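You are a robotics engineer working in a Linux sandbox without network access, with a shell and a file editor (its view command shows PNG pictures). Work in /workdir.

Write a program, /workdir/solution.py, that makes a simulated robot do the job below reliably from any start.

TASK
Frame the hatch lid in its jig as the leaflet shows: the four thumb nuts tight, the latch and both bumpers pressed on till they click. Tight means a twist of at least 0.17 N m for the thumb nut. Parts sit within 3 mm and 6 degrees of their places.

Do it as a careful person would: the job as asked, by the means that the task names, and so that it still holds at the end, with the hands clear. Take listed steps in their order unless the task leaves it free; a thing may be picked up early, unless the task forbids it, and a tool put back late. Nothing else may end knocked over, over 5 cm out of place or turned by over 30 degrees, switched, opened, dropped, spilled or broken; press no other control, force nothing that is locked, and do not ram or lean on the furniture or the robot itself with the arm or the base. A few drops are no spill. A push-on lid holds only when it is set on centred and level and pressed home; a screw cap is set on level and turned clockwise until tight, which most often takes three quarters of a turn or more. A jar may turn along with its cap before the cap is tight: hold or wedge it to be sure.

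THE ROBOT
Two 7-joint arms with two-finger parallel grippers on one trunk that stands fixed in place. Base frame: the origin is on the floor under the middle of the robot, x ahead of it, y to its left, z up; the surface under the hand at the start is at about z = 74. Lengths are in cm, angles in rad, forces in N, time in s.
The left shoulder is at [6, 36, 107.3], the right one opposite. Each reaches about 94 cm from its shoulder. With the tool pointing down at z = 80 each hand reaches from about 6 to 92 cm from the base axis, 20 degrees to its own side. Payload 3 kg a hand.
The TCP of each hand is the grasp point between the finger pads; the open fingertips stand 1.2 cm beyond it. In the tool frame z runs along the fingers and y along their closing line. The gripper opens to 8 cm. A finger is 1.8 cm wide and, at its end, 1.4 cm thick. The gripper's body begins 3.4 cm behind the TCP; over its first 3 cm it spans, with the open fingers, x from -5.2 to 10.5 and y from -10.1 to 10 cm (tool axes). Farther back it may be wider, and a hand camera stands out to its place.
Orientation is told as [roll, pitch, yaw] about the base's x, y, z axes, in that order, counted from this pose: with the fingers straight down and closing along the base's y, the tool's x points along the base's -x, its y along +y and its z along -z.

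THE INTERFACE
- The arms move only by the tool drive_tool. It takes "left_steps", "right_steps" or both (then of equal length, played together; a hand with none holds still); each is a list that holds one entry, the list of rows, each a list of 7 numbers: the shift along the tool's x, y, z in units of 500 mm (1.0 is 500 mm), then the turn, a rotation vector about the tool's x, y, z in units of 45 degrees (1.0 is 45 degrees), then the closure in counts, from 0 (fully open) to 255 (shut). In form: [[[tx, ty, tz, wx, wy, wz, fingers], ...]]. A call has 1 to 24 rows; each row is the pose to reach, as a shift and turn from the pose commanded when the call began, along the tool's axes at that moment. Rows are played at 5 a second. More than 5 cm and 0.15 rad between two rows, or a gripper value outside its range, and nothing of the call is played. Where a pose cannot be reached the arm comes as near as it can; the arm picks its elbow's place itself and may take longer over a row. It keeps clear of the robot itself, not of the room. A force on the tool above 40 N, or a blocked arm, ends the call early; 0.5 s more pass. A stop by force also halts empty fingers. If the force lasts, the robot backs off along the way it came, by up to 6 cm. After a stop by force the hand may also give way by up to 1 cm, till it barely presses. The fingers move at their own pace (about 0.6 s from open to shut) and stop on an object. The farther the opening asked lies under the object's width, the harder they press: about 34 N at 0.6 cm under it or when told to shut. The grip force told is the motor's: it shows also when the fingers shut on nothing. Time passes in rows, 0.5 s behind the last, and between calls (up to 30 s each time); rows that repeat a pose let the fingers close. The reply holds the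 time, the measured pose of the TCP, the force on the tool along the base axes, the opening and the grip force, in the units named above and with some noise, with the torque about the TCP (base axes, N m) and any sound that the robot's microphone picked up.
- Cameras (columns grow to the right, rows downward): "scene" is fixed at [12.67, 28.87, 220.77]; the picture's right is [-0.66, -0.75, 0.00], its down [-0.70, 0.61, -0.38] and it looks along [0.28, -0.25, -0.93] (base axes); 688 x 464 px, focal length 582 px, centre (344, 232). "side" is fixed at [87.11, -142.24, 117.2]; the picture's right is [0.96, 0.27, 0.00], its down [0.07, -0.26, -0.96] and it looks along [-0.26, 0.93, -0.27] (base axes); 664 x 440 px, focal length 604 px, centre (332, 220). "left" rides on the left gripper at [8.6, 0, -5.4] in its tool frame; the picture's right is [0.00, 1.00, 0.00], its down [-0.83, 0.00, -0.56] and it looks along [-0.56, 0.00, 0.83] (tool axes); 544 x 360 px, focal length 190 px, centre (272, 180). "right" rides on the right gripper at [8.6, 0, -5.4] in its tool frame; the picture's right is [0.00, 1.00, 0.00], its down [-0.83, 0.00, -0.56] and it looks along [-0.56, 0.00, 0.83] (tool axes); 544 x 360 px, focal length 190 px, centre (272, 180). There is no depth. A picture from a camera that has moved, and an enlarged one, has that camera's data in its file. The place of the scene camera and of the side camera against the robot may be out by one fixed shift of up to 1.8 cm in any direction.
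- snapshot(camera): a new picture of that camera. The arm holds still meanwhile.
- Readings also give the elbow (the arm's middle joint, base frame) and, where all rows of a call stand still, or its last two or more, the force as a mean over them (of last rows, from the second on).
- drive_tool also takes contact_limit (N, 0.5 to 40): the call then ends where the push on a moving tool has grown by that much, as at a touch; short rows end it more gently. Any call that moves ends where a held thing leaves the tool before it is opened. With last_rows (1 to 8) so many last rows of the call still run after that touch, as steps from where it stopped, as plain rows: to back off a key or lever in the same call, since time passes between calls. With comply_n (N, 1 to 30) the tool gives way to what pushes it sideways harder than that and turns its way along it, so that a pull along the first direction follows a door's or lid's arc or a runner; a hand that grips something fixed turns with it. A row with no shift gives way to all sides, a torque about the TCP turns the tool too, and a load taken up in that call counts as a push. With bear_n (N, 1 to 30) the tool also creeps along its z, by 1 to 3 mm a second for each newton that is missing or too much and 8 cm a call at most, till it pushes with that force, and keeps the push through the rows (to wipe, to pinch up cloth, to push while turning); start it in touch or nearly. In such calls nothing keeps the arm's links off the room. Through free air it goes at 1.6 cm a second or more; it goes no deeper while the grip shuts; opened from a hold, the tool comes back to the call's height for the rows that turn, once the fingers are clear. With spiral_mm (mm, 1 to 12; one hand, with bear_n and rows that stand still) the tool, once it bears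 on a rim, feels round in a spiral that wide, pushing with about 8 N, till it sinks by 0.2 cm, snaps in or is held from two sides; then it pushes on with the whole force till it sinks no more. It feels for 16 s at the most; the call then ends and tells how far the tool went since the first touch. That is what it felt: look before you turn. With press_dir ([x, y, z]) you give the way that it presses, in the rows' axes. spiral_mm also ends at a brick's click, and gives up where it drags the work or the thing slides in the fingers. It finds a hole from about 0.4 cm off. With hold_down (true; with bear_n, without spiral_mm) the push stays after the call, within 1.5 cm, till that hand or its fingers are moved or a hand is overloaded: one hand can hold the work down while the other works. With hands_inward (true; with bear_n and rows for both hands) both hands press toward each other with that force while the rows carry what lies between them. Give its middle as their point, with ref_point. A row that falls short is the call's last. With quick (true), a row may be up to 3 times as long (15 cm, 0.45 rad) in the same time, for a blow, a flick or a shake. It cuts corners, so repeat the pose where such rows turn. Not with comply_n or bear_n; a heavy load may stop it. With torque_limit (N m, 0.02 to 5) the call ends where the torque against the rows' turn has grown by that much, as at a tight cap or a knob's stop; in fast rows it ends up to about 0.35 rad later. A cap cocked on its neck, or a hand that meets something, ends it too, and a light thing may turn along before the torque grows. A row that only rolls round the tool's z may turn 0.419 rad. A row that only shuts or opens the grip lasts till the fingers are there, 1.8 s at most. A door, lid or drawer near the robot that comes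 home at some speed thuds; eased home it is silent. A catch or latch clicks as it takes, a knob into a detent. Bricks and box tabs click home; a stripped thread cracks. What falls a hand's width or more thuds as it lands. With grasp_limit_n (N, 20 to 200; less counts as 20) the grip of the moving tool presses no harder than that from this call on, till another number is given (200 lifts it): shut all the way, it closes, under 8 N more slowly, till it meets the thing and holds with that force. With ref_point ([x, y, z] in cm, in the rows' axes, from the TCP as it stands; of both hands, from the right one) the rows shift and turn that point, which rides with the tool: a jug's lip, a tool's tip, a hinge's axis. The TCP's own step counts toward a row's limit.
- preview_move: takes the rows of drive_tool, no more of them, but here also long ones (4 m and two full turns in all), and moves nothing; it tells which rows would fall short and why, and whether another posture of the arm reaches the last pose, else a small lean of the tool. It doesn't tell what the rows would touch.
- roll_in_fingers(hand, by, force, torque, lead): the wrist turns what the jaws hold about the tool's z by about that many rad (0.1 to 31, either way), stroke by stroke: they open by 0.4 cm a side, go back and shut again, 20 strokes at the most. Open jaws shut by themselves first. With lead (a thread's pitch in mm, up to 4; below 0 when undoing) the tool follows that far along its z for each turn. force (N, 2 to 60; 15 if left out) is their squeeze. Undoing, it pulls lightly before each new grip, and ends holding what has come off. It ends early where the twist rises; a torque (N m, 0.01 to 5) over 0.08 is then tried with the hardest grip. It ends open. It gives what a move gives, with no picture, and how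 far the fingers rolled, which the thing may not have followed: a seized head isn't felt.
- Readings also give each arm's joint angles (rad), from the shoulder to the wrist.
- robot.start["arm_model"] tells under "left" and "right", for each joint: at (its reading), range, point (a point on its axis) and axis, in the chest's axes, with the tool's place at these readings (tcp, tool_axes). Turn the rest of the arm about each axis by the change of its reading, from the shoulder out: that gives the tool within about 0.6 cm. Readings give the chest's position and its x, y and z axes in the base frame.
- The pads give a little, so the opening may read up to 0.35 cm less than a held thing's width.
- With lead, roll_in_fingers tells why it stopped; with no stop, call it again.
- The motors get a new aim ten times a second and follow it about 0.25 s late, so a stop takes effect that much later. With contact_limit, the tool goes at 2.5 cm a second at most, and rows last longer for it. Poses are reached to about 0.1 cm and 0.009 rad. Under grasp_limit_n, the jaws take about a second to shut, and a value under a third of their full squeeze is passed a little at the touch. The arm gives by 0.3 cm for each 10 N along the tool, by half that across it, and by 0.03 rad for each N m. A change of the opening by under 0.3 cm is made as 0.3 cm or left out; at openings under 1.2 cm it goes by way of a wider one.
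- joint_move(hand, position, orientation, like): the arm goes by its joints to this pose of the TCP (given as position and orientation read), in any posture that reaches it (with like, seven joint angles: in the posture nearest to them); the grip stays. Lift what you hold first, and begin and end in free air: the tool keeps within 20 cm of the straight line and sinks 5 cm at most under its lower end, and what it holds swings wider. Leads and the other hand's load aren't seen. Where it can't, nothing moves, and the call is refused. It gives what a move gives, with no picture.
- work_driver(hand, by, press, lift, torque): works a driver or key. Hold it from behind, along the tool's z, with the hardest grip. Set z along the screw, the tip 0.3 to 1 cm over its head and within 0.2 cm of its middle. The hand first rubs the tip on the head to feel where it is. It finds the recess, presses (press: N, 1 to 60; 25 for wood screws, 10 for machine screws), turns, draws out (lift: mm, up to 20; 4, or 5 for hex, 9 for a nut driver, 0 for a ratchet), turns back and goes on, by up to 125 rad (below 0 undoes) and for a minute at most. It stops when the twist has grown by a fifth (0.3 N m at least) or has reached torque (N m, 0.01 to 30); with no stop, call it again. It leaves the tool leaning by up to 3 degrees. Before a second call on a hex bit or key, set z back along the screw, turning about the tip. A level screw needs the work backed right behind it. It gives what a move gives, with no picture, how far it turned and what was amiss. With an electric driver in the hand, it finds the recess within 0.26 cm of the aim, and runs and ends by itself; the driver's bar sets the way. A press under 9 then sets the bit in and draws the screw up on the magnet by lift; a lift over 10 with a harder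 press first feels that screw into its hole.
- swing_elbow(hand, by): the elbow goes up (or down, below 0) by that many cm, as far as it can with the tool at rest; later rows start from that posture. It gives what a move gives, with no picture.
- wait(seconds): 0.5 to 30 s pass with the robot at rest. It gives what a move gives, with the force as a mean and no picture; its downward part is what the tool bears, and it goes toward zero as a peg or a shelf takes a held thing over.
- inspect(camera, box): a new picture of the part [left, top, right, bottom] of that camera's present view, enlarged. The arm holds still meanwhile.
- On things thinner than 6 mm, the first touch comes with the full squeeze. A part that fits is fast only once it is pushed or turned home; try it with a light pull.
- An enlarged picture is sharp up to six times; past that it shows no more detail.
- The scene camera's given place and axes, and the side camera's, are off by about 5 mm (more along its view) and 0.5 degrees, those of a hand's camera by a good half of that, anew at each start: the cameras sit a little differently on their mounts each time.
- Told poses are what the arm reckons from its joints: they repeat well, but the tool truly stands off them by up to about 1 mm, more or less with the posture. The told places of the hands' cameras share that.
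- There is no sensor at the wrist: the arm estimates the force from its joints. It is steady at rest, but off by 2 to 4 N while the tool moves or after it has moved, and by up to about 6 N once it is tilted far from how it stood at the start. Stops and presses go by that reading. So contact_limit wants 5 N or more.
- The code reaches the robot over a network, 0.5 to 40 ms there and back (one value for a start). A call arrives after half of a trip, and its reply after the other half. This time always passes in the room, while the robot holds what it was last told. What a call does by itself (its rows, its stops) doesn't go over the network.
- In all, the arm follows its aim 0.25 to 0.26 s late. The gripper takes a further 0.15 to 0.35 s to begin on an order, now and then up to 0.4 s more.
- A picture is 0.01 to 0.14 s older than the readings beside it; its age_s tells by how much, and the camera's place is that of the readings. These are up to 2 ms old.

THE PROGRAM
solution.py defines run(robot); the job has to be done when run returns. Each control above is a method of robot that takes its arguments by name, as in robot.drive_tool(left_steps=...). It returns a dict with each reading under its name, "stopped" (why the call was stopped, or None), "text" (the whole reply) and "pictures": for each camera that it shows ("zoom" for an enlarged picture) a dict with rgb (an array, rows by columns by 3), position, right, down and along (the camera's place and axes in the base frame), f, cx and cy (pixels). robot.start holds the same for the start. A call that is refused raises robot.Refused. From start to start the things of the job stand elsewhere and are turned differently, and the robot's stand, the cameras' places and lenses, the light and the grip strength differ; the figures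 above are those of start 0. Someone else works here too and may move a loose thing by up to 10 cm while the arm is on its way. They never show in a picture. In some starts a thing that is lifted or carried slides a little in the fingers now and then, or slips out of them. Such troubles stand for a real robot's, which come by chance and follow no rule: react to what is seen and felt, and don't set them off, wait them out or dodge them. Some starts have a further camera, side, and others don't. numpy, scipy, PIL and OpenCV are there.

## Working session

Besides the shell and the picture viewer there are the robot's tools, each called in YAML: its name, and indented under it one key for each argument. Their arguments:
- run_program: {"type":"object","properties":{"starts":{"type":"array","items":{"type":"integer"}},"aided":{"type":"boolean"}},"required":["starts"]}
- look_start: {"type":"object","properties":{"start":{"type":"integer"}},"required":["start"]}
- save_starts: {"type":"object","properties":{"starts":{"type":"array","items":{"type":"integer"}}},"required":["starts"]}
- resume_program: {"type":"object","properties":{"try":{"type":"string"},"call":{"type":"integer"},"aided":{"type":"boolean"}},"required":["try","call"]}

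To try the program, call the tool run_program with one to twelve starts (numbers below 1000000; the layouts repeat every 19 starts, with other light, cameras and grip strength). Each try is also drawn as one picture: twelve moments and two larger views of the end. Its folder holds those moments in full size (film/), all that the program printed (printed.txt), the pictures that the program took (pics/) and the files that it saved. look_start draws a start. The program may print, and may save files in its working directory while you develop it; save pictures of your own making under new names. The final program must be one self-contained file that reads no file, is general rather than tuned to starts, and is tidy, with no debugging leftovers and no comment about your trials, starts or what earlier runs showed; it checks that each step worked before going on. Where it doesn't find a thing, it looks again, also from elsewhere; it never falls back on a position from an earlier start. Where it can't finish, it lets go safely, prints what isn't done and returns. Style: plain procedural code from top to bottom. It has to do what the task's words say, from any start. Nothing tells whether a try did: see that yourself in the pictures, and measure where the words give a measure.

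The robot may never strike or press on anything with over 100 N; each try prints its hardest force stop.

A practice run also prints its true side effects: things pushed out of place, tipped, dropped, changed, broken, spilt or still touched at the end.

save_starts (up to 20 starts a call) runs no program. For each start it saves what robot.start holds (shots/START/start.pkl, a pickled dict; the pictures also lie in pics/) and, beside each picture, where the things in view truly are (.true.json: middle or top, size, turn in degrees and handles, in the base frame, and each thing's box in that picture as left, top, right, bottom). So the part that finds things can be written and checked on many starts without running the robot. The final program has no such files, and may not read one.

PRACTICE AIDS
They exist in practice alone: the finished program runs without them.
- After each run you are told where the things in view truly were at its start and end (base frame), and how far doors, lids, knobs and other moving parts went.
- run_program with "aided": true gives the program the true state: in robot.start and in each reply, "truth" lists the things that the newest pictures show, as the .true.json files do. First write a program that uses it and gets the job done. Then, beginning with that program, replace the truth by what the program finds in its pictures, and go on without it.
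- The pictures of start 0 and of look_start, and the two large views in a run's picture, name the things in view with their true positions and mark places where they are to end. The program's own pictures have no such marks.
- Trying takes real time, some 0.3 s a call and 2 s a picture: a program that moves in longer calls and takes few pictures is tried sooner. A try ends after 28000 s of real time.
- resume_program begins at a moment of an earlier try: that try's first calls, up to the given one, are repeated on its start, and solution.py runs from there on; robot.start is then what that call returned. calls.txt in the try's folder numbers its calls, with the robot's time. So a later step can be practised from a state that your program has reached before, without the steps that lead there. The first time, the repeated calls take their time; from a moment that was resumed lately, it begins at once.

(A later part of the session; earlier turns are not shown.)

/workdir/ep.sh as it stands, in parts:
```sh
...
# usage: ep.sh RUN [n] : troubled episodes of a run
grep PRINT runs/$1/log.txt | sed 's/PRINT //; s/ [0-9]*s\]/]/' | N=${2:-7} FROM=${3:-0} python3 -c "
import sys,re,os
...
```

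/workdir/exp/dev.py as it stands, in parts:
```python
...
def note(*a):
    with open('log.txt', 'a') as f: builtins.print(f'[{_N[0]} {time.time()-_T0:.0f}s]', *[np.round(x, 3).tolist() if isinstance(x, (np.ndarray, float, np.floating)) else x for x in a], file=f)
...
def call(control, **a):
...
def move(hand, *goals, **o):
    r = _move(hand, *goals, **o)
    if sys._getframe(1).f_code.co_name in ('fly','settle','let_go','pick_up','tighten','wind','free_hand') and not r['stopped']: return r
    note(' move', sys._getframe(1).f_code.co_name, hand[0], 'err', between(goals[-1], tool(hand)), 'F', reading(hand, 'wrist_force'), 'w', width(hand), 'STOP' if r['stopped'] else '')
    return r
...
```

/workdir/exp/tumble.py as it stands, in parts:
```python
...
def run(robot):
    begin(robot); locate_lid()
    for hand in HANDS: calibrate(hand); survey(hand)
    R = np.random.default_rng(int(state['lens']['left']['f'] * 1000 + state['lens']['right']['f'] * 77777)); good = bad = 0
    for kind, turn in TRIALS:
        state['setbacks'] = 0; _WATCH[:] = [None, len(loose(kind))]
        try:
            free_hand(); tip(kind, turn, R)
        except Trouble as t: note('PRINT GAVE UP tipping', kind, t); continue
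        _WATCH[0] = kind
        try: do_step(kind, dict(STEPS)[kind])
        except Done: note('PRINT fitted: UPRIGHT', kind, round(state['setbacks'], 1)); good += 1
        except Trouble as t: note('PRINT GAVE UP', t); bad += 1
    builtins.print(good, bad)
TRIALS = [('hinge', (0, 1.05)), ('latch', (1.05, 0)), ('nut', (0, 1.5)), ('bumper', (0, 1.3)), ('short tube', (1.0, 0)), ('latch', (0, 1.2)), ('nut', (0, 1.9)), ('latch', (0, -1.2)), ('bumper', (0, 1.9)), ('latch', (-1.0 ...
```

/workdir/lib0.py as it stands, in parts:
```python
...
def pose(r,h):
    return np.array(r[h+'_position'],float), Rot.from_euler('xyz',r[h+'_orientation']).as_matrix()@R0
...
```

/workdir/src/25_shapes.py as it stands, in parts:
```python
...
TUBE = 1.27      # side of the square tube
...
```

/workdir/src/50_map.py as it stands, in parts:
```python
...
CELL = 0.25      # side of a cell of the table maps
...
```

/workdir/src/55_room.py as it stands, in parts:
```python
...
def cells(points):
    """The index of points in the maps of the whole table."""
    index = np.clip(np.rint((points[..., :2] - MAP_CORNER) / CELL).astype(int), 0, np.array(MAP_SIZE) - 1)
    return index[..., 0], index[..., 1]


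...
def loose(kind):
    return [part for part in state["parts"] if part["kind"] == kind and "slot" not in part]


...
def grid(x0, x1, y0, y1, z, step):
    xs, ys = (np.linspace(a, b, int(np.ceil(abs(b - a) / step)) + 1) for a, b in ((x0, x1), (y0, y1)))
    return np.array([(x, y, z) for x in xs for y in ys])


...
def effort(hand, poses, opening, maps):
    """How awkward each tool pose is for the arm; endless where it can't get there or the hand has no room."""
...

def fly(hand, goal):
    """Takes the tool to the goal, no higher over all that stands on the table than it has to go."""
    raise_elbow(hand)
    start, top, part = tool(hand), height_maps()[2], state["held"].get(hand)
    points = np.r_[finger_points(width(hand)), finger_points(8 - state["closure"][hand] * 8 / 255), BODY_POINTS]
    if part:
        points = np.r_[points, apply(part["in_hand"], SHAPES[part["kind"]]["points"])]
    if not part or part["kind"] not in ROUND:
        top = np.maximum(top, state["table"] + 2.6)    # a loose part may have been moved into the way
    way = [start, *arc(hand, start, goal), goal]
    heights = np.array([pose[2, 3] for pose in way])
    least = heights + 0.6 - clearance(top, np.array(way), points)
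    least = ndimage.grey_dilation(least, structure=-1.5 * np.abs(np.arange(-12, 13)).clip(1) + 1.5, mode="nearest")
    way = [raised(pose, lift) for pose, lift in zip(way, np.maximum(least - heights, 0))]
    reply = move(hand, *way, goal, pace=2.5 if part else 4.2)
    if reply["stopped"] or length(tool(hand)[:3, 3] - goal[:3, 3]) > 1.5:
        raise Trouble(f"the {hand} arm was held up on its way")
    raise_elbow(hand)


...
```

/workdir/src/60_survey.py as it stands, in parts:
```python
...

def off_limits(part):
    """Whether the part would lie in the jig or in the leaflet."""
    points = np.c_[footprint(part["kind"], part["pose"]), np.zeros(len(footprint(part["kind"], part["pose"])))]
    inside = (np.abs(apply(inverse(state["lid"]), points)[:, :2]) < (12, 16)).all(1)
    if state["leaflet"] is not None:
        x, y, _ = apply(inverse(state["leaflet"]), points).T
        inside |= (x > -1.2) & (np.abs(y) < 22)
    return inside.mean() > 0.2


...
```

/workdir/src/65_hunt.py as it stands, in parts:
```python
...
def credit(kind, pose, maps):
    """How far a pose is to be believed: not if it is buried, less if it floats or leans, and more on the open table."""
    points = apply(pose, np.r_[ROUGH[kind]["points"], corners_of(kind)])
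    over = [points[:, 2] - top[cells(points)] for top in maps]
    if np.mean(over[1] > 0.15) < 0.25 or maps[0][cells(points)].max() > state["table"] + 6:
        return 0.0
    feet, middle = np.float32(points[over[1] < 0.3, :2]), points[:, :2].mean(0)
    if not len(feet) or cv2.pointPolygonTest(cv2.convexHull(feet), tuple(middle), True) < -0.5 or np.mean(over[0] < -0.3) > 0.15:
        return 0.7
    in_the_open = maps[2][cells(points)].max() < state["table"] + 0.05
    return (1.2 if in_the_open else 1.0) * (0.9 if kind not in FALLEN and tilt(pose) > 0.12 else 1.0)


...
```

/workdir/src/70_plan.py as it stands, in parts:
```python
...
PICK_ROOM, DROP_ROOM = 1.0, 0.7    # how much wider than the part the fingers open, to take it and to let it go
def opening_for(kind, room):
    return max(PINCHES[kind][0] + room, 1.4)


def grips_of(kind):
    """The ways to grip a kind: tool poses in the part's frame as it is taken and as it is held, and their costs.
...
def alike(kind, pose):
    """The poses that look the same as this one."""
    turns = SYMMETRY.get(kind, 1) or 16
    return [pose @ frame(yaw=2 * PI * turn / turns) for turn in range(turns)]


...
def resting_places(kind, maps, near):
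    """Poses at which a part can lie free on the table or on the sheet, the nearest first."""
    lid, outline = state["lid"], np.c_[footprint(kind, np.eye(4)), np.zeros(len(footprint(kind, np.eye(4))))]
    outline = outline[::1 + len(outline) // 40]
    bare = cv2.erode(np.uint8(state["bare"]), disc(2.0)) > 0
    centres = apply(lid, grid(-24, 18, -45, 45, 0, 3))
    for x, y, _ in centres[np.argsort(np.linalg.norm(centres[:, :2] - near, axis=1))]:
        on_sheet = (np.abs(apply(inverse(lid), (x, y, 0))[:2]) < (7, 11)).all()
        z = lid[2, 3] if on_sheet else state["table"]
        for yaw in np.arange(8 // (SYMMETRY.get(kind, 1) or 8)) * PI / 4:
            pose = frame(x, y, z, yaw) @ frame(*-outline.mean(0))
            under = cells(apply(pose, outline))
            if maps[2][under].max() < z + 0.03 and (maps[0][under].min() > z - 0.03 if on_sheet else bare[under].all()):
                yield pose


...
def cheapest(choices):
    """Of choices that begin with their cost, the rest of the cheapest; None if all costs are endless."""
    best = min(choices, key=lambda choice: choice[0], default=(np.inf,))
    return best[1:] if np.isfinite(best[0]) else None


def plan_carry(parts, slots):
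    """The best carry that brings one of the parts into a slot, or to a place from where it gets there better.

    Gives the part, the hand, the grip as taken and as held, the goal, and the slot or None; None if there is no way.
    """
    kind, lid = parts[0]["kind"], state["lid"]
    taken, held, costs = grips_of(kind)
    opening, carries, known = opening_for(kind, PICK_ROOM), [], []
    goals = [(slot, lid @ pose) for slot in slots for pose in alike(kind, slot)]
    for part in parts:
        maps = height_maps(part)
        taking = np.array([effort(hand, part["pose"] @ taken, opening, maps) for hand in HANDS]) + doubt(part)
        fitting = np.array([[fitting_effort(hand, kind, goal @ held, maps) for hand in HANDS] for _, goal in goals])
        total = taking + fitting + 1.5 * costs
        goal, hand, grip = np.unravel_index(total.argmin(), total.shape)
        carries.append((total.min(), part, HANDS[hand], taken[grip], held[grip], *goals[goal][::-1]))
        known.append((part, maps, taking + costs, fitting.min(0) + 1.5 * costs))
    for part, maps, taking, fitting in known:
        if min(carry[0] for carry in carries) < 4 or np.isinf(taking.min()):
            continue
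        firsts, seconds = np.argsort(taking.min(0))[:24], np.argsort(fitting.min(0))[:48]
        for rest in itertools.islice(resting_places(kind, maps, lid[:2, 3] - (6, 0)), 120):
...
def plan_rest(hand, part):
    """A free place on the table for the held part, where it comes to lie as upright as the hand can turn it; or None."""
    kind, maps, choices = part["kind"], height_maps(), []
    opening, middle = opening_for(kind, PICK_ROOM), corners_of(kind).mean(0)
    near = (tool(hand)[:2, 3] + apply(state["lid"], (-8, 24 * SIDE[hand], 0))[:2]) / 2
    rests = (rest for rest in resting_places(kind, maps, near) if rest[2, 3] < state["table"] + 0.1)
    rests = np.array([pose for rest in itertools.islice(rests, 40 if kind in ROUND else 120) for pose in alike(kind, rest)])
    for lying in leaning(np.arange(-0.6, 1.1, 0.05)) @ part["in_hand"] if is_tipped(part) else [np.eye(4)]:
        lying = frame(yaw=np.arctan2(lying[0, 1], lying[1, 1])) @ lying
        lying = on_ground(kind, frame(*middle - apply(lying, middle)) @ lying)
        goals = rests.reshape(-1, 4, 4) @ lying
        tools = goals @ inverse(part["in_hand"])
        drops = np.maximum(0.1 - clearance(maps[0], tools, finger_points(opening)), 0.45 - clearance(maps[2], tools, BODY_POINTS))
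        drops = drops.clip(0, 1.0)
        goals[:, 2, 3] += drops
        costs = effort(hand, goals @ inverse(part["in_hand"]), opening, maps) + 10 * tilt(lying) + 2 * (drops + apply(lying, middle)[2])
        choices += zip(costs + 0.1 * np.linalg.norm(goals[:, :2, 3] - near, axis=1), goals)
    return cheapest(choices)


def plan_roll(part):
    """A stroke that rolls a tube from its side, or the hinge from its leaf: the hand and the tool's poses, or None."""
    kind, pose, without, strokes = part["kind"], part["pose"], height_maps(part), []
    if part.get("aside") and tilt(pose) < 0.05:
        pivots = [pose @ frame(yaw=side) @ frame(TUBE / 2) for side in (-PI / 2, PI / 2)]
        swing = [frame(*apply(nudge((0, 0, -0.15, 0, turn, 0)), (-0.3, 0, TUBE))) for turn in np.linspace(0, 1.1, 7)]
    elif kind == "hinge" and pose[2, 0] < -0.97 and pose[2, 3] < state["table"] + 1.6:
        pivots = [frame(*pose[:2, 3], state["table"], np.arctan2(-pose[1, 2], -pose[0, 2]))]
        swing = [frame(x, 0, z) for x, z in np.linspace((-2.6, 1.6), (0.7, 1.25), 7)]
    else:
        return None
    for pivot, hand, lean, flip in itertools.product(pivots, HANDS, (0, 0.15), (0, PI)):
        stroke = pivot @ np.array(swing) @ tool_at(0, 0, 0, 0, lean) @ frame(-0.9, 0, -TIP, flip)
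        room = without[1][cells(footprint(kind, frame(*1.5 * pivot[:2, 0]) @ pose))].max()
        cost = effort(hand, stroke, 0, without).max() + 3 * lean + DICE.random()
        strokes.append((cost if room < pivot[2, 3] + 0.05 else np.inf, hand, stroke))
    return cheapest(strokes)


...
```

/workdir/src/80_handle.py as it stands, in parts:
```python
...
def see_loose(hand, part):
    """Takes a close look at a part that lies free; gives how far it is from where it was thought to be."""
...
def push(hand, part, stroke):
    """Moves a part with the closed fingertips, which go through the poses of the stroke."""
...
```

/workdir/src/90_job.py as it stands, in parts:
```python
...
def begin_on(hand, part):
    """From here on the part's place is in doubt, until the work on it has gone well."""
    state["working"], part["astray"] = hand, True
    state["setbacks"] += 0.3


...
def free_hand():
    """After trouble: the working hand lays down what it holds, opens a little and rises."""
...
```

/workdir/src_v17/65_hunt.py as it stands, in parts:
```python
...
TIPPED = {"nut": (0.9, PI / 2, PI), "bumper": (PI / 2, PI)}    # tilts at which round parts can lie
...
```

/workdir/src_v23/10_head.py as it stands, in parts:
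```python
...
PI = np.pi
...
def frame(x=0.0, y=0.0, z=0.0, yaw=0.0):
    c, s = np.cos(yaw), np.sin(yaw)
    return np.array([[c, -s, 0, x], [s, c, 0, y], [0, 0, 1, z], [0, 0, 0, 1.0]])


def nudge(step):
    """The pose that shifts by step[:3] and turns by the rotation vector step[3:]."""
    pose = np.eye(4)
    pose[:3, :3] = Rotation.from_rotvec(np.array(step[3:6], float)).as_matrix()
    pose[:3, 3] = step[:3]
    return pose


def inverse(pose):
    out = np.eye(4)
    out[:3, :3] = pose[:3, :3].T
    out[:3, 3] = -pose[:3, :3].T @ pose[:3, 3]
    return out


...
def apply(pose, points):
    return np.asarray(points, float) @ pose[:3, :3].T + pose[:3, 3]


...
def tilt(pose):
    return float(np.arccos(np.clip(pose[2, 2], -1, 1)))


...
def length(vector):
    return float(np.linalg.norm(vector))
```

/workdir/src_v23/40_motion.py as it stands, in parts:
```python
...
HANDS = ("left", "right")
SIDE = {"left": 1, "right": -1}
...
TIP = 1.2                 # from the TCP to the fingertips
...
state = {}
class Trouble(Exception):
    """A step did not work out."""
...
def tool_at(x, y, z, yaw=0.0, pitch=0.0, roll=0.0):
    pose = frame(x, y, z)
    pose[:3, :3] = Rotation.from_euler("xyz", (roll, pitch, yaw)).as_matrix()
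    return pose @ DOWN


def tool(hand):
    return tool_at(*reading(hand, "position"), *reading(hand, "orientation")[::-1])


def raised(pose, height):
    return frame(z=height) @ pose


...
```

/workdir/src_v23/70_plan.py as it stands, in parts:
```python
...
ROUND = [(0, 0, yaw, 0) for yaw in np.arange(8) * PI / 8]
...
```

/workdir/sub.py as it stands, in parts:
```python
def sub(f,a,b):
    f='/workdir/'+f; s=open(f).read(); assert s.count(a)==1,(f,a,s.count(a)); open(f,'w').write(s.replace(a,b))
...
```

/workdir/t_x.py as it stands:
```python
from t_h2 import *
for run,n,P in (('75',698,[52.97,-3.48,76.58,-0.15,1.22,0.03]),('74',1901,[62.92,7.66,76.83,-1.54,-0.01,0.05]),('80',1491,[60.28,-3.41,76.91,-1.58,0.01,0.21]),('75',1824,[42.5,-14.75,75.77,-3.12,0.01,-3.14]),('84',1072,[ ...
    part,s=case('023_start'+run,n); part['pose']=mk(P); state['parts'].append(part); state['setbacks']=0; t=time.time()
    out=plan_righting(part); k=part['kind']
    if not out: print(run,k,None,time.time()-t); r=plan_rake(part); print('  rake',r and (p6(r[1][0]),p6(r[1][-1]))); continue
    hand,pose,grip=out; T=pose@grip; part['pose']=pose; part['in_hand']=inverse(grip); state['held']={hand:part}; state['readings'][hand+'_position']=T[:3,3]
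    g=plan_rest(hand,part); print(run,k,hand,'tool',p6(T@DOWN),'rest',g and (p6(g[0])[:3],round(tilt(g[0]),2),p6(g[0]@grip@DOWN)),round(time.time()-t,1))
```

resume_program:
  try: "024_start60"
  call: 424

```text
start 60: the program ran to its end; ended at 860 s after 4 calls; force stops 0; side effects: hl hinge on the floor; picture: runs/025_start60/film.png
truly, at the start (base frame, cm): drilled corner bracket middle [50.7, 30.8, 74.6], turned -78.0 degrees; drilled corner bracket middle [82.1, 33.9, 74.6], turned -133.0 degrees; drilled corner bracket middle [60.2, 40.8, 74.6], turned 88.0 degrees; drilled corner bracket middle [68.3, 47.4, 74.6], turned -3.0 degrees; long frame tube middle [64.4, -11.6, 74.6], turned 20.0 degrees; short frame tube middle [60.8, 28.4, 74.6], turned -35.0 degrees; cross rib middle [60.1, -34.1, 74.6], turned 20.0 degrees; corner gusset middle [71.0, 36.0, 74.6], turned 4.0 degrees; long frame tube middle [82.4, 10.3, 74.6], turned 111.0 degrees; short frame tube middle [84.4, 23.3, 74.6], turned 118.0 degrees; cross rib middle [79.5, -33.3, 74.6], turned 154.0 degrees; corner gusset middle [76.6, 59.6, 74.6], turned -156.0 degrees; lid hinge middle [48.6, 11.5, 75.3], turned -79.0 degrees; slam latch middle [64.9, -24.5, 75.4], turned -47.0 degrees; thumb nut middle [69.5, -45.1, 74.9], turned 95.0 degrees; thumb nut middle [49.7, -23.4, 74.9], turned -131.0 degrees
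truly, at the end (base frame, cm): drilled corner bracket middle [50.7, 30.8, 74.6], turned -78.0 degrees; drilled corner bracket middle [82.1, 33.9, 74.6], turned -133.0 degrees; drilled corner bracket middle [60.2, 40.8, 74.6], turned 88.0 degrees; drilled corner bracket middle [68.3, 47.4, 74.6], turned -3.0 degrees; long frame tube middle [64.4, -11.6, 74.6], turned 20.0 degrees; short frame tube middle [60.8, 28.4, 74.6], turned -35.0 degrees; cross rib middle [60.1, -34.1, 74.6], turned 20.0 degrees; corner gusset middle [71.0, 36.0, 74.6], turned 4.0 degrees; long frame tube middle [82.4, 10.3, 74.6], turned 111.0 degrees; short frame tube middle [84.4, 23.3, 74.6], turned 118.0 degrees; cross rib middle [79.5, -33.3, 74.6], turned 154.0 degrees; corner gusset middle [76.6, 59.6, 74.6], turned -156.0 degrees; lid hinge middle [35.1, 55.4, 1.0], turned 93.0 degrees; slam latch middle [53.0, -21.8, 75.4], turned -94.0 degrees; thumb nut middle [69.5, -45.1, 74.9], turned 95.0 degrees; thumb nut middle [49.7, -23.4, 74.9], turned -131.0 degrees
now [ 47.4  -31.38  88.33] [-0.019  0.148  2.409] [ 0.784  0.4   -0.731  2.164 -2.833 -0.578  0.588] [ 22.59 -27.22 134.  ] [30.7  1.5]
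up [ 47.3  -31.52  88.92] [-0.026  0.155  2.407] [ 0.801  0.38  -0.749  2.173 -2.85  -0.578  0.6  ] [ 22.08 -27.41 134.4 ] [30.4  1.5]
jm [ 56.02 -37.99 101.98] [ 0.    -0.002  0.005] [ 0.075 -0.08  -0.113  2.304 -0.01   0.916 -0.037] [ 11.69 -36.5  139.5 ] [44.  -0.7]
860.0 None
```

```bash
cd /workdir && python3 - <<'E'
import cv2,numpy as np,glob
fs=['runs/024_start58/f0379_1362_see_loose.jpg']+sorted(glob.glob('runs/024_start58/f04*see_loose.jpg'))[:1]
ims=[cv2.imread(f) for f in fs]
cv2.imwrite('/tmp/m.png',np.hstack([cv2.resize(i,(660,437)) for i in ims]))
E
sed -n '/^\[395 /,/^\[408 /p' runs/024_start58/log.txt | cut -c1-170 | tail -7
```

```text
[444 822s] fit f0444_1541_seen_at d [0.083, 0.078, 0.092, 0.0, 0.0, -0.004] q 0.5 454 4
[444 822s] fit f0444_1542_seen_at d [0.127, -0.046, -0.075, -0.001, -0.084, -0.004] q 0.59 412 4
[444 824s] fit f0444_1543_seen_at d [0.039, -0.084, -0.11, -0.0, -0.012, 0.0] q 0.48 534 4
[444 824s] fit f0444_1544_seen_at d [0.011, -0.029, -0.043, -0.0, -0.001, -0.004] q 0.34 431 4
[444 824s] fit f0444_1545_seen_at d [0.006, 0.004, 0.031, -0.001, -0.004, -0.001] q 0.37 426 4
[444 824s] PRINT hunt hinge [55.4, 35.1, 81.4] -> [55.67, 34.69, 73.97, 0.0, 0.01, -1.66] 0.91
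[444 824s] PRINT fitted: UPRIGHT hinge 0.3
```

View /tmp/m.png

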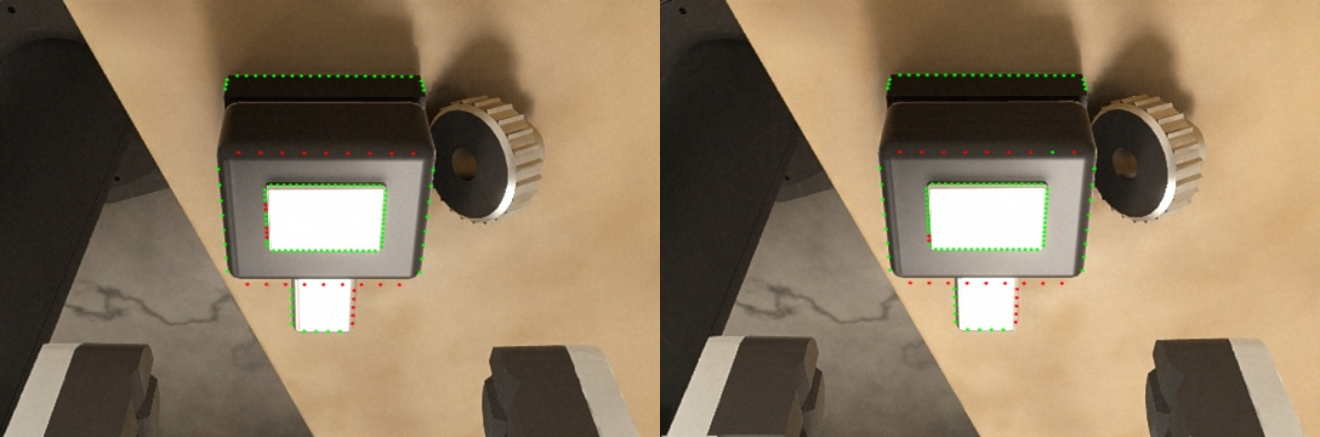

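```bash
cd /workdir && python3 - <<'E'
from sub import *
sub('src/55_room.py','''def fly(hand, goal):''','''def untwist(hand):
    """Takes an arm whose joints have run into their ends back to the posture in which it began."""
    move(hand, raised(tool(hand), 10), pace=2.5)
    if tool(hand)[2, 3] > state["table"] + 11:
        call("joint_move", hand=hand, position=[56, 38 * SIDE[hand], float(state["table"]) + 28], orientation=[0, 0, 0],
             like=[float(angle) for angle in state["robot"].start[f"{hand}_joint angles"]])
        state["aim"][hand] = tool(hand)


def fly(hand, goal):''')
sub('src/55_room.py','''    reply = move(hand, *way, goal, pace=2.5 if part else 4.2)
    if reply["stopped"] or length(tool(hand)[:3, 3] - goal[:3, 3]) > 1.5:
        raise Trouble(f"the {hand} arm was held up on its way")
''','''    if move(hand, *way, goal, pace=2.5 if part else 4.2)["stopped"]:
        raise Trouble(f"the {hand} arm was held up on its way")
    if length(tool(hand)[:3, 3] - goal[:3, 3]) > 1.5:
        untwist(hand)
        raise Trouble(f"the {hand} arm fell short of its goal")
''')
sub('src/60_survey.py','''def off_limits(part):
    """Whether the part would lie in the jig or in the leaflet."""''','''def at_the_brink(points):
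    """Whether the middle of the points lies on the table's edge, which looks like a part's, or beyond it."""
    row, column = cells(points.mean(0)[:2] - (0.8, 0))
    wood = state["bare"].sum(1)
    return wood[row] < 0.3 * wood.max() or not state["bare"][:, column].any()


def off_limits(part):
    """Whether the part would lie in the jig, in the leaflet or off the table."""''')
sub('src/60_survey.py','''    return inside.mean() > 0.2
''','''    return inside.mean() > 0.2 or at_the_brink(points)
''')
sub('src/65_hunt.py','''    feet, middle = np.float32(points[over[1] < 0.3, :2]), points[:, :2].mean(0)
    if not len(feet) or cv2.pointPolygonTest(cv2.convexHull(feet), tuple(middle), True) < -0.5 or np.mean(over[0] < -0.3) > 0.15:
        return 0.7
''','''    feet, middle = np.float32(points[over[1] < 0.3, :2]), points[:, :2].mean(0)
    floats = not len(feet) or cv2.pointPolygonTest(cv2.convexHull(feet), tuple(middle), True) < -0.5
    if floats or np.mean(over[0] < -0.3) > 0.15 or at_the_brink(points):
        return 0.7
''')
sub('src/70_plan.py','grid(-24, 18, -45, 45, 0, 3)','grid(-18, 18, -45, 45, 0, 3)')
s=open('exp/tumble.py').read()
s=s.replace('''    taken, held, costs = grips_of(kind)
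    c = np.array([effort(h, part['pose'] @ taken, opening_for(kind, PICK_ROOM), maps) + costs for h in HANDS])''','''    taken, held, costs = grips_of(kind)
    if kind == 'hinge':
        for _ in range(1):
            S = [(effort(h, s, 0, maps).max(), h, s) for h in HANDS for flip in (0, PI) for s in [np.array([part['pose'] @ tool_at(x, 0, z + TIP, flip) for x, z in ((-0.5, 2.1), (0.1, 2.1), (1.0, 2.2), (2.0, 1.8))])]]
            hand, s = cheapest(S); begin_on(hand, part); push(hand, part, s); note('PRINT TIPPED hinge'); state['working'] = None
        return
    if kind == 'bumper': costs = costs + 40 * np.array([1 - (nudge((0, 0, 0, *turn, 0)) @ g)[2, 2] * -1 for g in held])
    c = np.array([effort(h, part['pose'] @ taken, opening_for(kind, PICK_ROOM), maps) + costs for h in HANDS])''')
s=s.replace("        try:\n            free_hand(); tip","        if not loose(kind): continue\n        try:\n            free_hand(); tip")
s=s[:s.index('TRIALS = ')]+"TRIALS = [('hinge', 0), ('bumper', (0, 1.15)), ('latch', (0, -1.2)), ('bumper', (0, 1.15)), ('hinge', 0), ('latch', (0, 1.2)), ('rib', (1.0, 0))]\n"
open('exp/tumble.py','w').write(s)
E
./build.sh exp/dev.py exp/tumble.py
```

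```text
(no output)
```

run_program:
  starts: [58,60,62,67]

```text
start 58: the program ran to its end; ended at 795 s after 483 calls; force stops 0; side effects: none; picture: runs/026_start58/film.png
truly, at the start (base frame, cm): drilled corner bracket middle [61.5, 47.1, 74.6], turned 122.0 degrees; drilled corner bracket middle [57.7, 29.0, 74.6], turned -85.0 degrees; drilled corner bracket middle [85.9, 39.3, 74.6], turned -43.0 degrees; drilled corner bracket middle [75.9, 17.2, 74.6], turned -5.0 degrees; long frame tube middle [72.6, -21.7, 74.6], turned -169.0 degrees; short frame tube middle [42.8, 28.0, 74.6], turned -166.0 degrees; cross rib middle [61.1, -23.3, 74.6], turned 80.0 degrees; corner gusset middle [73.9, 56.9, 74.6], turned -88.0 degrees; long frame tube middle [76.9, 3.7, 74.6], turned 71.0 degrees; short frame tube middle [42.8, 50.7, 74.6], turned -178.0 degrees; cross rib middle [82.6, -32.3, 74.6], turned -124.0 degrees; corner gusset middle [74.9, 29.8, 74.6], turned 161.0 degrees; lid hinge middle [43.4, 7.4, 75.3], turned -98.0 degrees; slam latch middle [42.8, -38.6, 75.4], turned 9.0 degrees; thumb nut middle [37.4, 3.2, 74.9], turned 11.0 degrees; thumb nut middle [55.4, -26.8, 74.9], turned 59.0 degrees
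truly, at the end (base frame, cm): drilled corner bracket middle [61.5, 47.1, 74.6], turned 122.0 degrees; drilled corner bracket middle [57.7, 29.0, 74.6], turned -85.0 degrees; drilled corner bracket middle [85.9, 39.3, 74.6], turned -43.0 degrees; drilled corner bracket middle [75.9, 17.2, 74.6], turned -5.0 degrees; long frame tube middle [72.6, -21.7, 74.6], turned -169.0 degrees; short frame tube middle [42.8, 28.0, 74.6], turned -166.0 degrees; cross rib middle [59.1, -38.8, 74.6], turned -42.0 degrees; corner gusset middle [73.9, 56.9, 74.6], turned -88.0 degrees; long frame tube middle [76.9, 3.7, 74.6], turned 71.0 degrees; short frame tube middle [42.8, 50.7, 74.6], turned -178.0 degrees; cross rib middle [82.6, -32.3, 74.6], turned -124.0 degrees; corner gusset middle [74.9, 29.8, 74.6], turned 161.0 degrees; lid hinge middle [44.8, 7.2, 75.3], turned -98.0 degrees; slam latch middle [51.3, 35.3, 75.4], turned -134.0 degrees; thumb nut middle [37.4, 3.2, 74.9], turned 11.0 degrees; thumb nut middle [55.4, -26.8, 74.9], turned 59.0 degrees
7 0

start 60: the program ran to its end; ended at 615 s after 389 calls; force stops 0; side effects: none; picture: runs/026_start60/film.png
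truly, at the start (base frame, cm): drilled corner bracket middle [50.7, 30.8, 74.6], turned -78.0 degrees; drilled corner bracket middle [82.1, 33.9, 74.6], turned -133.0 degrees; drilled corner bracket middle [60.2, 40.8, 74.6], turned 88.0 degrees; drilled corner bracket middle [68.3, 47.4, 74.6], turned -3.0 degrees; long frame tube middle [64.4, -11.6, 74.6], turned 20.0 degrees; short frame tube middle [60.8, 28.4, 74.6], turned -35.0 degrees; cross rib middle [60.1, -34.1, 74.6], turned 20.0 degrees; corner gusset middle [71.0, 36.0, 74.6], turned 4.0 degrees; long frame tube middle [82.4, 10.3, 74.6], turned 111.0 degrees; short frame tube middle [84.4, 23.3, 74.6], turned 118.0 degrees; cross rib middle [79.5, -33.3, 74.6], turned 154.0 degrees; corner gusset middle [76.6, 59.6, 74.6], turned -156.0 degrees; lid hinge middle [48.6, 11.5, 75.3], turned -79.0 degrees; slam latch middle [64.9, -24.5, 75.4], turned -47.0 degrees; thumb nut middle [69.5, -45.1, 74.9], turned 95.0 degrees; thumb nut middle [49.7, -23.4, 74.9], turned -131.0 degrees
truly, at the end (base frame, cm): drilled corner bracket middle [50.7, 30.8, 74.6], turned -78.0 degrees; drilled corner bracket middle [82.1, 33.9, 74.6], turned -133.0 degrees; drilled corner bracket middle [60.2, 40.8, 74.6], turned 88.0 degrees; drilled corner bracket middle [68.3, 47.4, 74.6], turned -3.0 degrees; long frame tube middle [64.4, -11.6, 74.6], turned 20.0 degrees; short frame tube middle [60.8, 28.4, 74.6], turned -35.0 degrees; cross rib middle [57.2, -22.8, 74.6], turned 33.0 degrees; corner gusset middle [71.0, 36.0, 74.6], turned 4.0 degrees; long frame tube middle [82.4, 10.3, 74.6], turned 111.0 degrees; short frame tube middle [84.4, 23.3, 74.6], turned 118.0 degrees; cross rib middle [79.5, -33.3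, 74.6], turned 154.0 degrees; corner gusset middle [76.6, 59.6, 74.6], turned -156.0 degrees; lid hinge middle [52.6, 12.2, 75.3], turned -85.0 degrees; slam latch middle [49.0, 39.9, 75.4], turned 89.0 degrees; thumb nut middle [69.5, -45.1, 74.9], turned 95.0 degrees; thumb nut middle [49.7, -23.4, 74.9], turned -131.0 degrees
7 0

start 62: the program ran to its end; ended at 1332 s after 779 calls; force stops 0; side effects: none; picture: runs/026_start62/film.png
truly, at the start (base frame, cm): drilled corner bracket middle [59.4, 45.0, 74.6], turned 51.0 degrees; drilled corner bracket middle [75.1, 20.6, 74.6], turned 133.0 degrees; drilled corner bracket middle [81.9, 36.0, 74.6], turned -1.0 degrees; drilled corner bracket middle [47.0, 32.2, 74.6], turned 16.0 degrees; long frame tube middle [70.7, -19.8, 74.6], turned -9.0 degrees; short frame tube middle [61.3, 35.6, 74.6], turned -127.0 degrees; cross rib middle [83.1, -7.8, 74.6], turned 74.0 degrees; corner gusset middle [48.9, 21.2, 74.6], turned 172.0 degrees; long frame tube middle [49.3, -24.0, 74.6], turned 48.0 degrees; short frame tube middle [60.6, 23.4, 74.6], turned -75.0 degrees; cross rib middle [74.7, -46.9, 74.6], turned -154.0 degrees; corner gusset middle [71.7, 33.2, 74.6], turned 59.0 degrees; lid hinge middle [47.3, -0.4, 75.3], turned -88.0 degrees; slam latch middle [60.9, -39.9, 75.4], turned -126.0 degrees; thumb nut middle [79.3, -30.2, 74.9], turned -152.0 degrees; thumb nut middle [52.0, 2.0, 74.9], turned 1.0 degrees
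truly, at the end (base frame, cm): 
6 0

start 67: the program ran to its end; ended at 529 s after 346 calls; force stops 0; side effects: none; picture: runs/026_start67/film.png
truly, at the start (base frame, cm): drilled corner bracket middle [56.1, 40.3, 74.6], turned 174.0 degrees; drilled corner bracket middle [83.7, 9.2, 74.6], turned -149.0 degrees; drilled corner bracket middle [54.6, 19.8, 74.6], turned -14.0 degrees; drilled corner bracket middle [69.6, 17.9, 74.6], turned -9.0 degrees; long frame tube middle [76.7, -27.1, 74.6], turned -154.0 degrees; short frame tube middle [54.5, 29.8, 74.6], turned 35.0 degrees; cross rib middle [68.1, -37.0, 74.6], turned 9.0 degrees; corner gusset middle [64.7, 35.7, 74.6], turned 2.0 degrees; long frame tube middle [83.9, -48.8, 74.6], turned 56.0 degrees; short frame tube middle [79.6, 20.2, 74.6], turned 93.0 degrees; cross rib middle [50.1, -46.1, 74.6], turned -93.0 degrees; corner gusset middle [76.8, 38.7, 74.6], turned 134.0 degrees; lid hinge middle [48.0, -16.3, 75.3], turned 72.0 degrees; slam latch middle [82.8, -35.8, 75.4], turned 140.0 degrees; thumb nut middle [80.3, -10.5, 74.9], turned -80.0 degrees; thumb nut middle [58.4, -46.7, 74.9], turned 177.0 degrees
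truly, at the end (base frame, cm): drilled corner bracket middle [56.1, 40.3, 74.6], turned 174.0 degrees; drilled corner bracket middle [83.7, 9.2, 74.6], turned -149.0 degrees; drilled corner bracket middle [54.6, 19.8, 74.6], turned -14.0 degrees; drilled corner bracket middle [69.6, 17.9, 74.6], turned -9.0 degrees; long frame tube middle [76.7, -27.1, 74.6], turned -154.0 degrees; short frame tube middle [54.5, 29.8, 74.6], turned 35.0 degrees; cross rib middle [60.0, -26.8, 74.6], turned -4.0 degrees; corner gusset middle [64.7, 35.7, 74.6], turned 2.0 degrees; long frame tube middle [83.9, -48.8, 74.6], turned 56.0 degrees; short frame tube middle [79.6, 20.2, 74.6], turned 93.0 degrees; cross rib middle [50.1, -46.1, 74.6], turned -93.0 degrees; corner gusset middle [76.8, 38.7, 74.6], turned 134.0 degrees; lid hinge middle [46.3, -15.7, 75.3], turned 72.0 degrees; slam latch middle [77.5, -39.8, 75.4], turned 140.0 degrees; thumb nut middle [80.3, -10.5, 74.9], turned -80.0 degrees; thumb nut middle [58.4, -46.7, 74.9], turned 177.0 degrees
5 0
```

```bash
cd /workdir && for s in 58 60 62 67; do echo == $s; grep -E "PRINT|PLAN plan" runs/026_start$s/log.txt | sed 's/PRINT //; s/ [0-9]*s\]/]/; s/hunt \([a-z ]*\)\[[^]]*\] ->/H/; s/PLAN plan_\([a-z]*\).*\(left\|right\).*/P:\1/' | grep -v surveyed | cut -c1-70 | tr '\n' '|' | cut -c1-1900; echo; done
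```

```text
== 58
[106] TIPPED hinge|[121] H [45.07, 7.23, 73.93, -0.0, 0.01, -0.14] 1.02|[121] fitted: UPRIGHT hinge 0.3|[138] TIPPED bumper (0, 1.15) from 0.2|[153] H [48.6, -22.8, 74.89, 3.12, 1.49, -0.13] 0.93|[153] P:righting|[180] H [49.39, -21.62, 74.1, 0.01, 0.0, 0.0] 0.88|[180] fitted: UPRIGHT bumper 0.6|[193] TIPPED latch (0, -1.2) from 5.4|[208] H [57.35, -11.06, 77.19, -3.1, 0.6, -1.06] 0.69|[208] P:righting|[237] H [62.19, 27.21, 75.66, -0.75, 1.56, -3.1] 0.78|[237] P:righting|[266] H [61.5, 26.83, 74.05, -0.01, 0.03, -2.39] 0.89|[266] fitted: UPRIGHT latch 0.9|[286] TIPPED bumper (0, 1.15) from 2.2|[304] H [50.55, -40.51, 75.47, 3.12, -0.0, 3.14] 0.97|[304] P:righting|[333] H [51.23, -30.13, 74.84, -1.86, -1.55, -2.07] 0.98|[333] P:righting|[363] H [51.67, -24.65, 74.12, 0.0, 0.0, 0.0] 0.87|[363] fitted: UPRIGHT bumper 0.9|[373] TIPPED hinge|[389] H [44.63, 7.28, 74.06, 0.01, -0.0, -0.13] 0.97|[389] fitted: UPRIGHT hinge 0.3|[402] TIPPED latch (0, 1.2) from 1.4|[418] H [58.99, 36.45, 75.64, 0.6, 1.57, -0.18] 0.64|[418] P:righting|[447] H [52.02, 34.77, 74.07, 0.01, -0.01, -0.77] 0.87|[447] fitted: UPRIGHT latch 0.6|[467] TIPPED rib (1.0, 0) from 6.2|[483] H [59.26, -38.76, 74.02, -0.02, 0.0, 2.41] 0.9|[483] fitted: UPRIGHT rib 0.3|

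== 60
[103] TIPPED hinge|[118] H [50.33, 11.8, 73.93, 0.0, 0.01, 0.18] 0.83|[118] fitted: UPRIGHT hinge 0.3|[135] TIPPED bumper (0, 1.15) from 1.4|[150] H [48.23, -33.97, 74.74, -3.04, 1.53, -1.47] 0.83|[150] P:righting|[178] H [53.47, -23.28, 74.03, 0.03, 0.02, 0.0] 0.81|[178] fitted: UPRIGHT bumper 0.6|[191] TIPPED latch (0, -1.2) from 5.4|[208] H [69.74, -21.83, 74.03, -0.03, -0.01, 1.69] 0.75|[208] fitted: UPRIGHT latch 0.3|[223] TIPPED bumper (0, 1.15) from 1.4|[240] H [49.05, -27.85, 74.79, -2.94, 1.5, -2.1] 0.82|[240] P:righting|[266] H [53.91, -20.87, 74.03, 0.02, 0.01, 0.01] 0.7|[266] fitted: UPRIGHT bumper 0.6|[279] TIPPED hinge|[294] H [52.39, 12.19, 73.95, 0.0, 0.0, 0.08] 0.82|[294] fitted: UPRIGHT hinge 0.3|[310] TIPPED latch (0, 1.2) from 1.8|[326] H [50.66, -13.39, 75.6, 0.17, 1.57, 2.58] 0.71|[326] P:righting|[355] H [48.04, 40.0, 74.05, -0.02, 0.01, 3.13] 0.82|[355] fitted: UPRIGHT latch 0.6|[373] TIPPED rib (1.0, 0) from 6.2|[389] H [57.16, -22.77, 73.93, 0.01, -0.0, 0.58] 0.92|[389] fitted: UPRIGHT rib 0.3|

== 62
[100] TIPPED hinge|[116] H [48.99, -0.32, 73.97, 0.0, 0.01, 0.04] 0.8|[116] fitted: UPRIGHT hinge 0.3|[129] TIPPED bumper (0, 1.15) from 0.2|[144] H [47.84, -31.96, 74.83, -3.11, 1.5, -0.18] 0.84|[144] P:righting|[173] H [51.45, -27.2, 74.1, -0.03, 0.0, 2.77] 0.83|[173] fitted: UPRIGHT bumper 0.6|[184] GAVE UP tipping latch the right arm fell short of its goal|[204] TIPPED bumper (0, 1.15) from 0.6|[219] H [46.22, -39.9, 74.46, 0.13, 0.54, 1.2] 0.65|[219] P:righting|[249] H [53.56, -33.13, 75.41, 3.13, 0.01, 3.14] 0.96|[249] P:righting|[278] H [50.1, -26.15, 74.8, -0.42, 1.56, -1.2] 0.86|[278] P:righting|[308] H [50.56, -26.57, 74.08, 0.03, -0.0, 0.01] 0.7|[308] fitted: UPRIGHT bumper 1.2|[315] TIPPED hinge|[332] H [49.92, -0.31, 73.96, 0.0,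 0.0, 0.05] 0.98|[332] gone [('nut', [52.0, 2.0])]|[332] fitted: UPRIGHT hinge 0.3|[345] TIPPED latch (0, 1.2) from 1.8|[362] H [61.37, -29.71, 76.85, -3.14, -0.0, 2.7] 0.76|[362] P:righting|[391] H [55.6, -31.31, 75.95, -1.56, 0.0, 0.55] 0.75|[391] P:righting|[421] H [57.16, -29.37, 74.04, 0.02, -0.01, 0.78] 0.84|[421] fitted: UPRIGHT latch 0.9|[436] TIPPED rib (1.0, 0) from 6.6|[452] H [53.47, -27.28, 73.97, 0.01, 0.0, 0.48] 0.9|[452] aside|[481] H [50.7, -29.56, 73.94, 0.02, -0.0, 0.79] 0.91|[481] aside|[512] H [50.58, -29.58, 73.95, 0.02, -0.0, 0.79] 0.9|[512] aside|[541] H [50.7, -29.6, 73.97, 0.01, -0.0, 0.79] 0.9|[541] aside|[572] H [50.61, -29.63, 73.94, 0.0, -0.0, 0.79] 0.89|[572] aside|[603] H [50.68, -29.57, 73.97, 0.04, 0.0, 0.79] 0.87|[603] aside|[634] H [50.68, -29.52, 73.95, 0.0, -0.0, 0.79] 0.9|[634] aside|[664] H [50.67, -29.63, 73.96, 0.03, 0.0, 0.79] 0.9|[664] aside|[694] H [50.64, -29.6, 73.95, 0.0, -0.0, 0.79] 0.9|[694] aside|[724] H [50.7, -29.62, 73.96, 0.01, -0.0, 0.78] 0.9|[724] aside|[755] H [56.67, -35.6, 73.94, -0.01, -0.0, 0.79] 1.11|[755] aside|[755] P:roll|[779] H [57.05, -36.01, 73.98, 0.0, -0.0, 0.7

== 67
[101] TIPPED hinge|[116] H [48.28, -16.41, 73.89, 0.0, 0.0, 2.82] 1.04|[116] fitted: UPRIGHT hinge 0.3|[131] TIPPED bumper (0, 1.15) from 1.8|[148] H [68.0, -47.78, 74.77, -3.11, 1.56, -0.15] 0.91|[148] P:righting|[174] H [56.53, -37.68, 74.05, 0.01, -0.0, 0.0] 0.86|[174] fitted: UPRIGHT bumper 0.6|[176] GAVE UP tipping latch the latch is not where it was|[192] TIPPED bumper (0, 1.15) from 1.8|[208] H [47.79, -26.42, 75.38, 3.14, 0.01, 3.14] 0.78|[208] P:righting|[236] H [55.12, -29.46, 74.76, -2.4, 1.56, 0.77] 0.9|[236] P:righting|[264] H [56.85, -28.71, 74.03, 0.01, -0.0, -1.57] 0.87|[264] fitted: UPRIGHT bumper 0.9|[273] TIPPED hinge|[288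] H [46.41, -15.76, 73.91, 0.0, 0.0, 2.82] 1.06|[288] fitted: UPRIGHT hinge 0.3|[290] GAVE UP tipping latch the latch is not where it was|[307] TIPPED rib (1.0, 0) from 6.2|[323] H [59.92, -27.26, 73.94, -0.01, -0.0, 3.08] 0.9|[323] aside gone [('bumper', [57.0, -29.0])] new [('bumper', [57.0, -3|[323] P:roll|[346] H [59.92, -26.72, 73.9, -0.02, -0.0, 3.07] 1.09|[346] fitted: UPRIGHT rib 0.6|
```

```bash
cd /workdir && python3 - <<'E'
from sub import *
f='src/70_plan.py'
sub(f,'''        pivots = [pose @ frame(yaw=side) @ frame(TUBE / 2) for side in (-PI / 2, PI / 2)]
        swing = [frame(*apply(nudge((0, 0, -0.15, 0, turn, 0)), (-0.3, 0, TUBE))) for turn in np.linspace(0, 1.1, 7)]
''','''        pivots, top = [pose @ frame(yaw=side) @ frame(TUBE / 2) for side in (-PI / 2, PI / 2)], (-0.3, 0, TUBE)
''')
sub(f,'''        pivots = [frame(*pose[:2, 3], state["table"], np.arctan2(-pose[1, 2], -pose[0, 2]))]
        swing = [frame(x, 0, z) for x, z in np.linspace((-2.6, 1.6), (0.7, 1.25), 7)]
    else:
        return None
''','''        pivots, top = [frame(*pose[:2, 3], state["table"], np.arctan2(-pose[1, 2], -pose[0, 2]))], (-0.7, 0, 2.15)
    else:
        return None
    swing = [frame(*apply(nudge((0, 0, -0.15, 0, turn, 0)), top)) for turn in np.linspace(0, 1.1, 7)]
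''')
sub(f,'''        costs = effort(hand, goals @ inverse(part["in_hand"]), opening, maps) + 10 * tilt(lying) + 2 * (drops + apply(lying, middle)[2])
        choices += zip(costs + 0.1 * np.linalg.norm(goals[:, :2, 3] - near, axis=1), goals)
''','''        costs = effort(hand, goals @ inverse(part["in_hand"]), opening, maps) + 2 * (drops + apply(lying, middle)[2])
        choices += zip(costs + drawbacks + 10 * tilt(lying), goals)
''')
sub(f,'''    rests = np.array([pose for rest in itertools.islice(rests, 40 if kind in ROUND else 120) for pose in alike(kind, rest)])
''','''    rests = [pose for rest in itertools.islice(rests, 40 if kind in ROUND else 160) for pose in alike(kind, rest)]
    rests, room = np.reshape(rests, (-1, 4, 4)), ndimage.distance_transform_edt(maps[0] < state["table"] + 0.1) * CELL
    drawbacks = 0.1 * np.linalg.norm(rests[:, :2, 3] - near, axis=1) + 0.5 * np.maximum(6 - room[cells(rests[:, :2, 3])], 0)
''')
sub(f,'goals = rests.reshape(-1, 4, 4) @ lying','goals = rests @ lying')
s=open('exp/tumble.py').read()
s=s.replace("[np.array([part['pose'] @ tool_at(x, 0, z + TIP, flip) for x, z in ((-0.5, 2.1), (0.1, 2.1), (1.0, 2.2), (2.0, 1.8))])]",
 "[part['pose'] @ frame(1.3) @ np.array([frame(*apply(nudge((0, 0, -0.15, 0, t, 0)), (-0.6, 0, 2.6))) for t in np.linspace(0, 1.35, 8)]) @ tool_at(0, 0, 0) @ frame(-0.9, 0, -TIP, flip)]")
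s=s[:s.index('TRIALS = ')]+"TRIALS = [('hinge', 0), ('rib', (1.2, 0)), ('hinge', 0), ('long tube', (1.2, 0)), ('hinge', 0)]\n"
open('exp/tumble.py','w').write(s)
E
./build.sh exp/dev.py exp/tumble.py && python3 t_x.py 2>/dev/null | cut -c1-150
```

```text
75 hinge right tool [52.86, -3.02, 77.66, 0.0, 0.6, 1.76] rest ([52.26, -30.15, 75.36], 1.57, [52.68, -30.27, 76.44, -0.0, 0.55, -0.0]) 0.3
74 latch left tool [62.82, 9.25, 79.28, 0.0, -0.6, -1.52] rest ([48.27, 32.62, 74.17], 0.09, [46.69, 31.04, 76.05, 0.0, 0.85, -2.36]) 0.2
80 latch left tool [59.97, -1.88, 79.37, 0.0, -0.45, -1.36] rest ([43.11, 17.49, 74.5], 0.23, [41.65, 16.04, 76.56, 0.0, 0.9, -2.36]) 0.2
75 nut right tool [42.52, -15.14, 76.37, 0.0, -0.5, 1.61] rest ([45.13, -23.99, 75.62], 1.77, [44.63, -23.99, 76.13, 0.0, 0.85, 3.14]) 0.5
84 nut right tool [50.02, -16.19, 76.43, 0.0, -0.05, 2.17] rest ([42.03, -26.96, 75.19], 1.57, [42.93, -27.35, 76.54, -0.0, -0.3, 1.57]) 0.4
85 bumper left tool [61.2, 6.5, 77.42, 0.0, 0.0, -1.71] rest ([62.08, 30.98, 74.81], 1.57, [62.8, 30.9, 76.32, -0.0, -0.25, -1.57]) 0.4
73 nut right tool [85.57, -16.45, 75.87, 0.0, 0.45, 2.79] rest ([65.97, -24.09, 74.73], 1.19, [65.97, -24.8, 75.8, 0.0, 0.8, 1.57]) 0.4
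```

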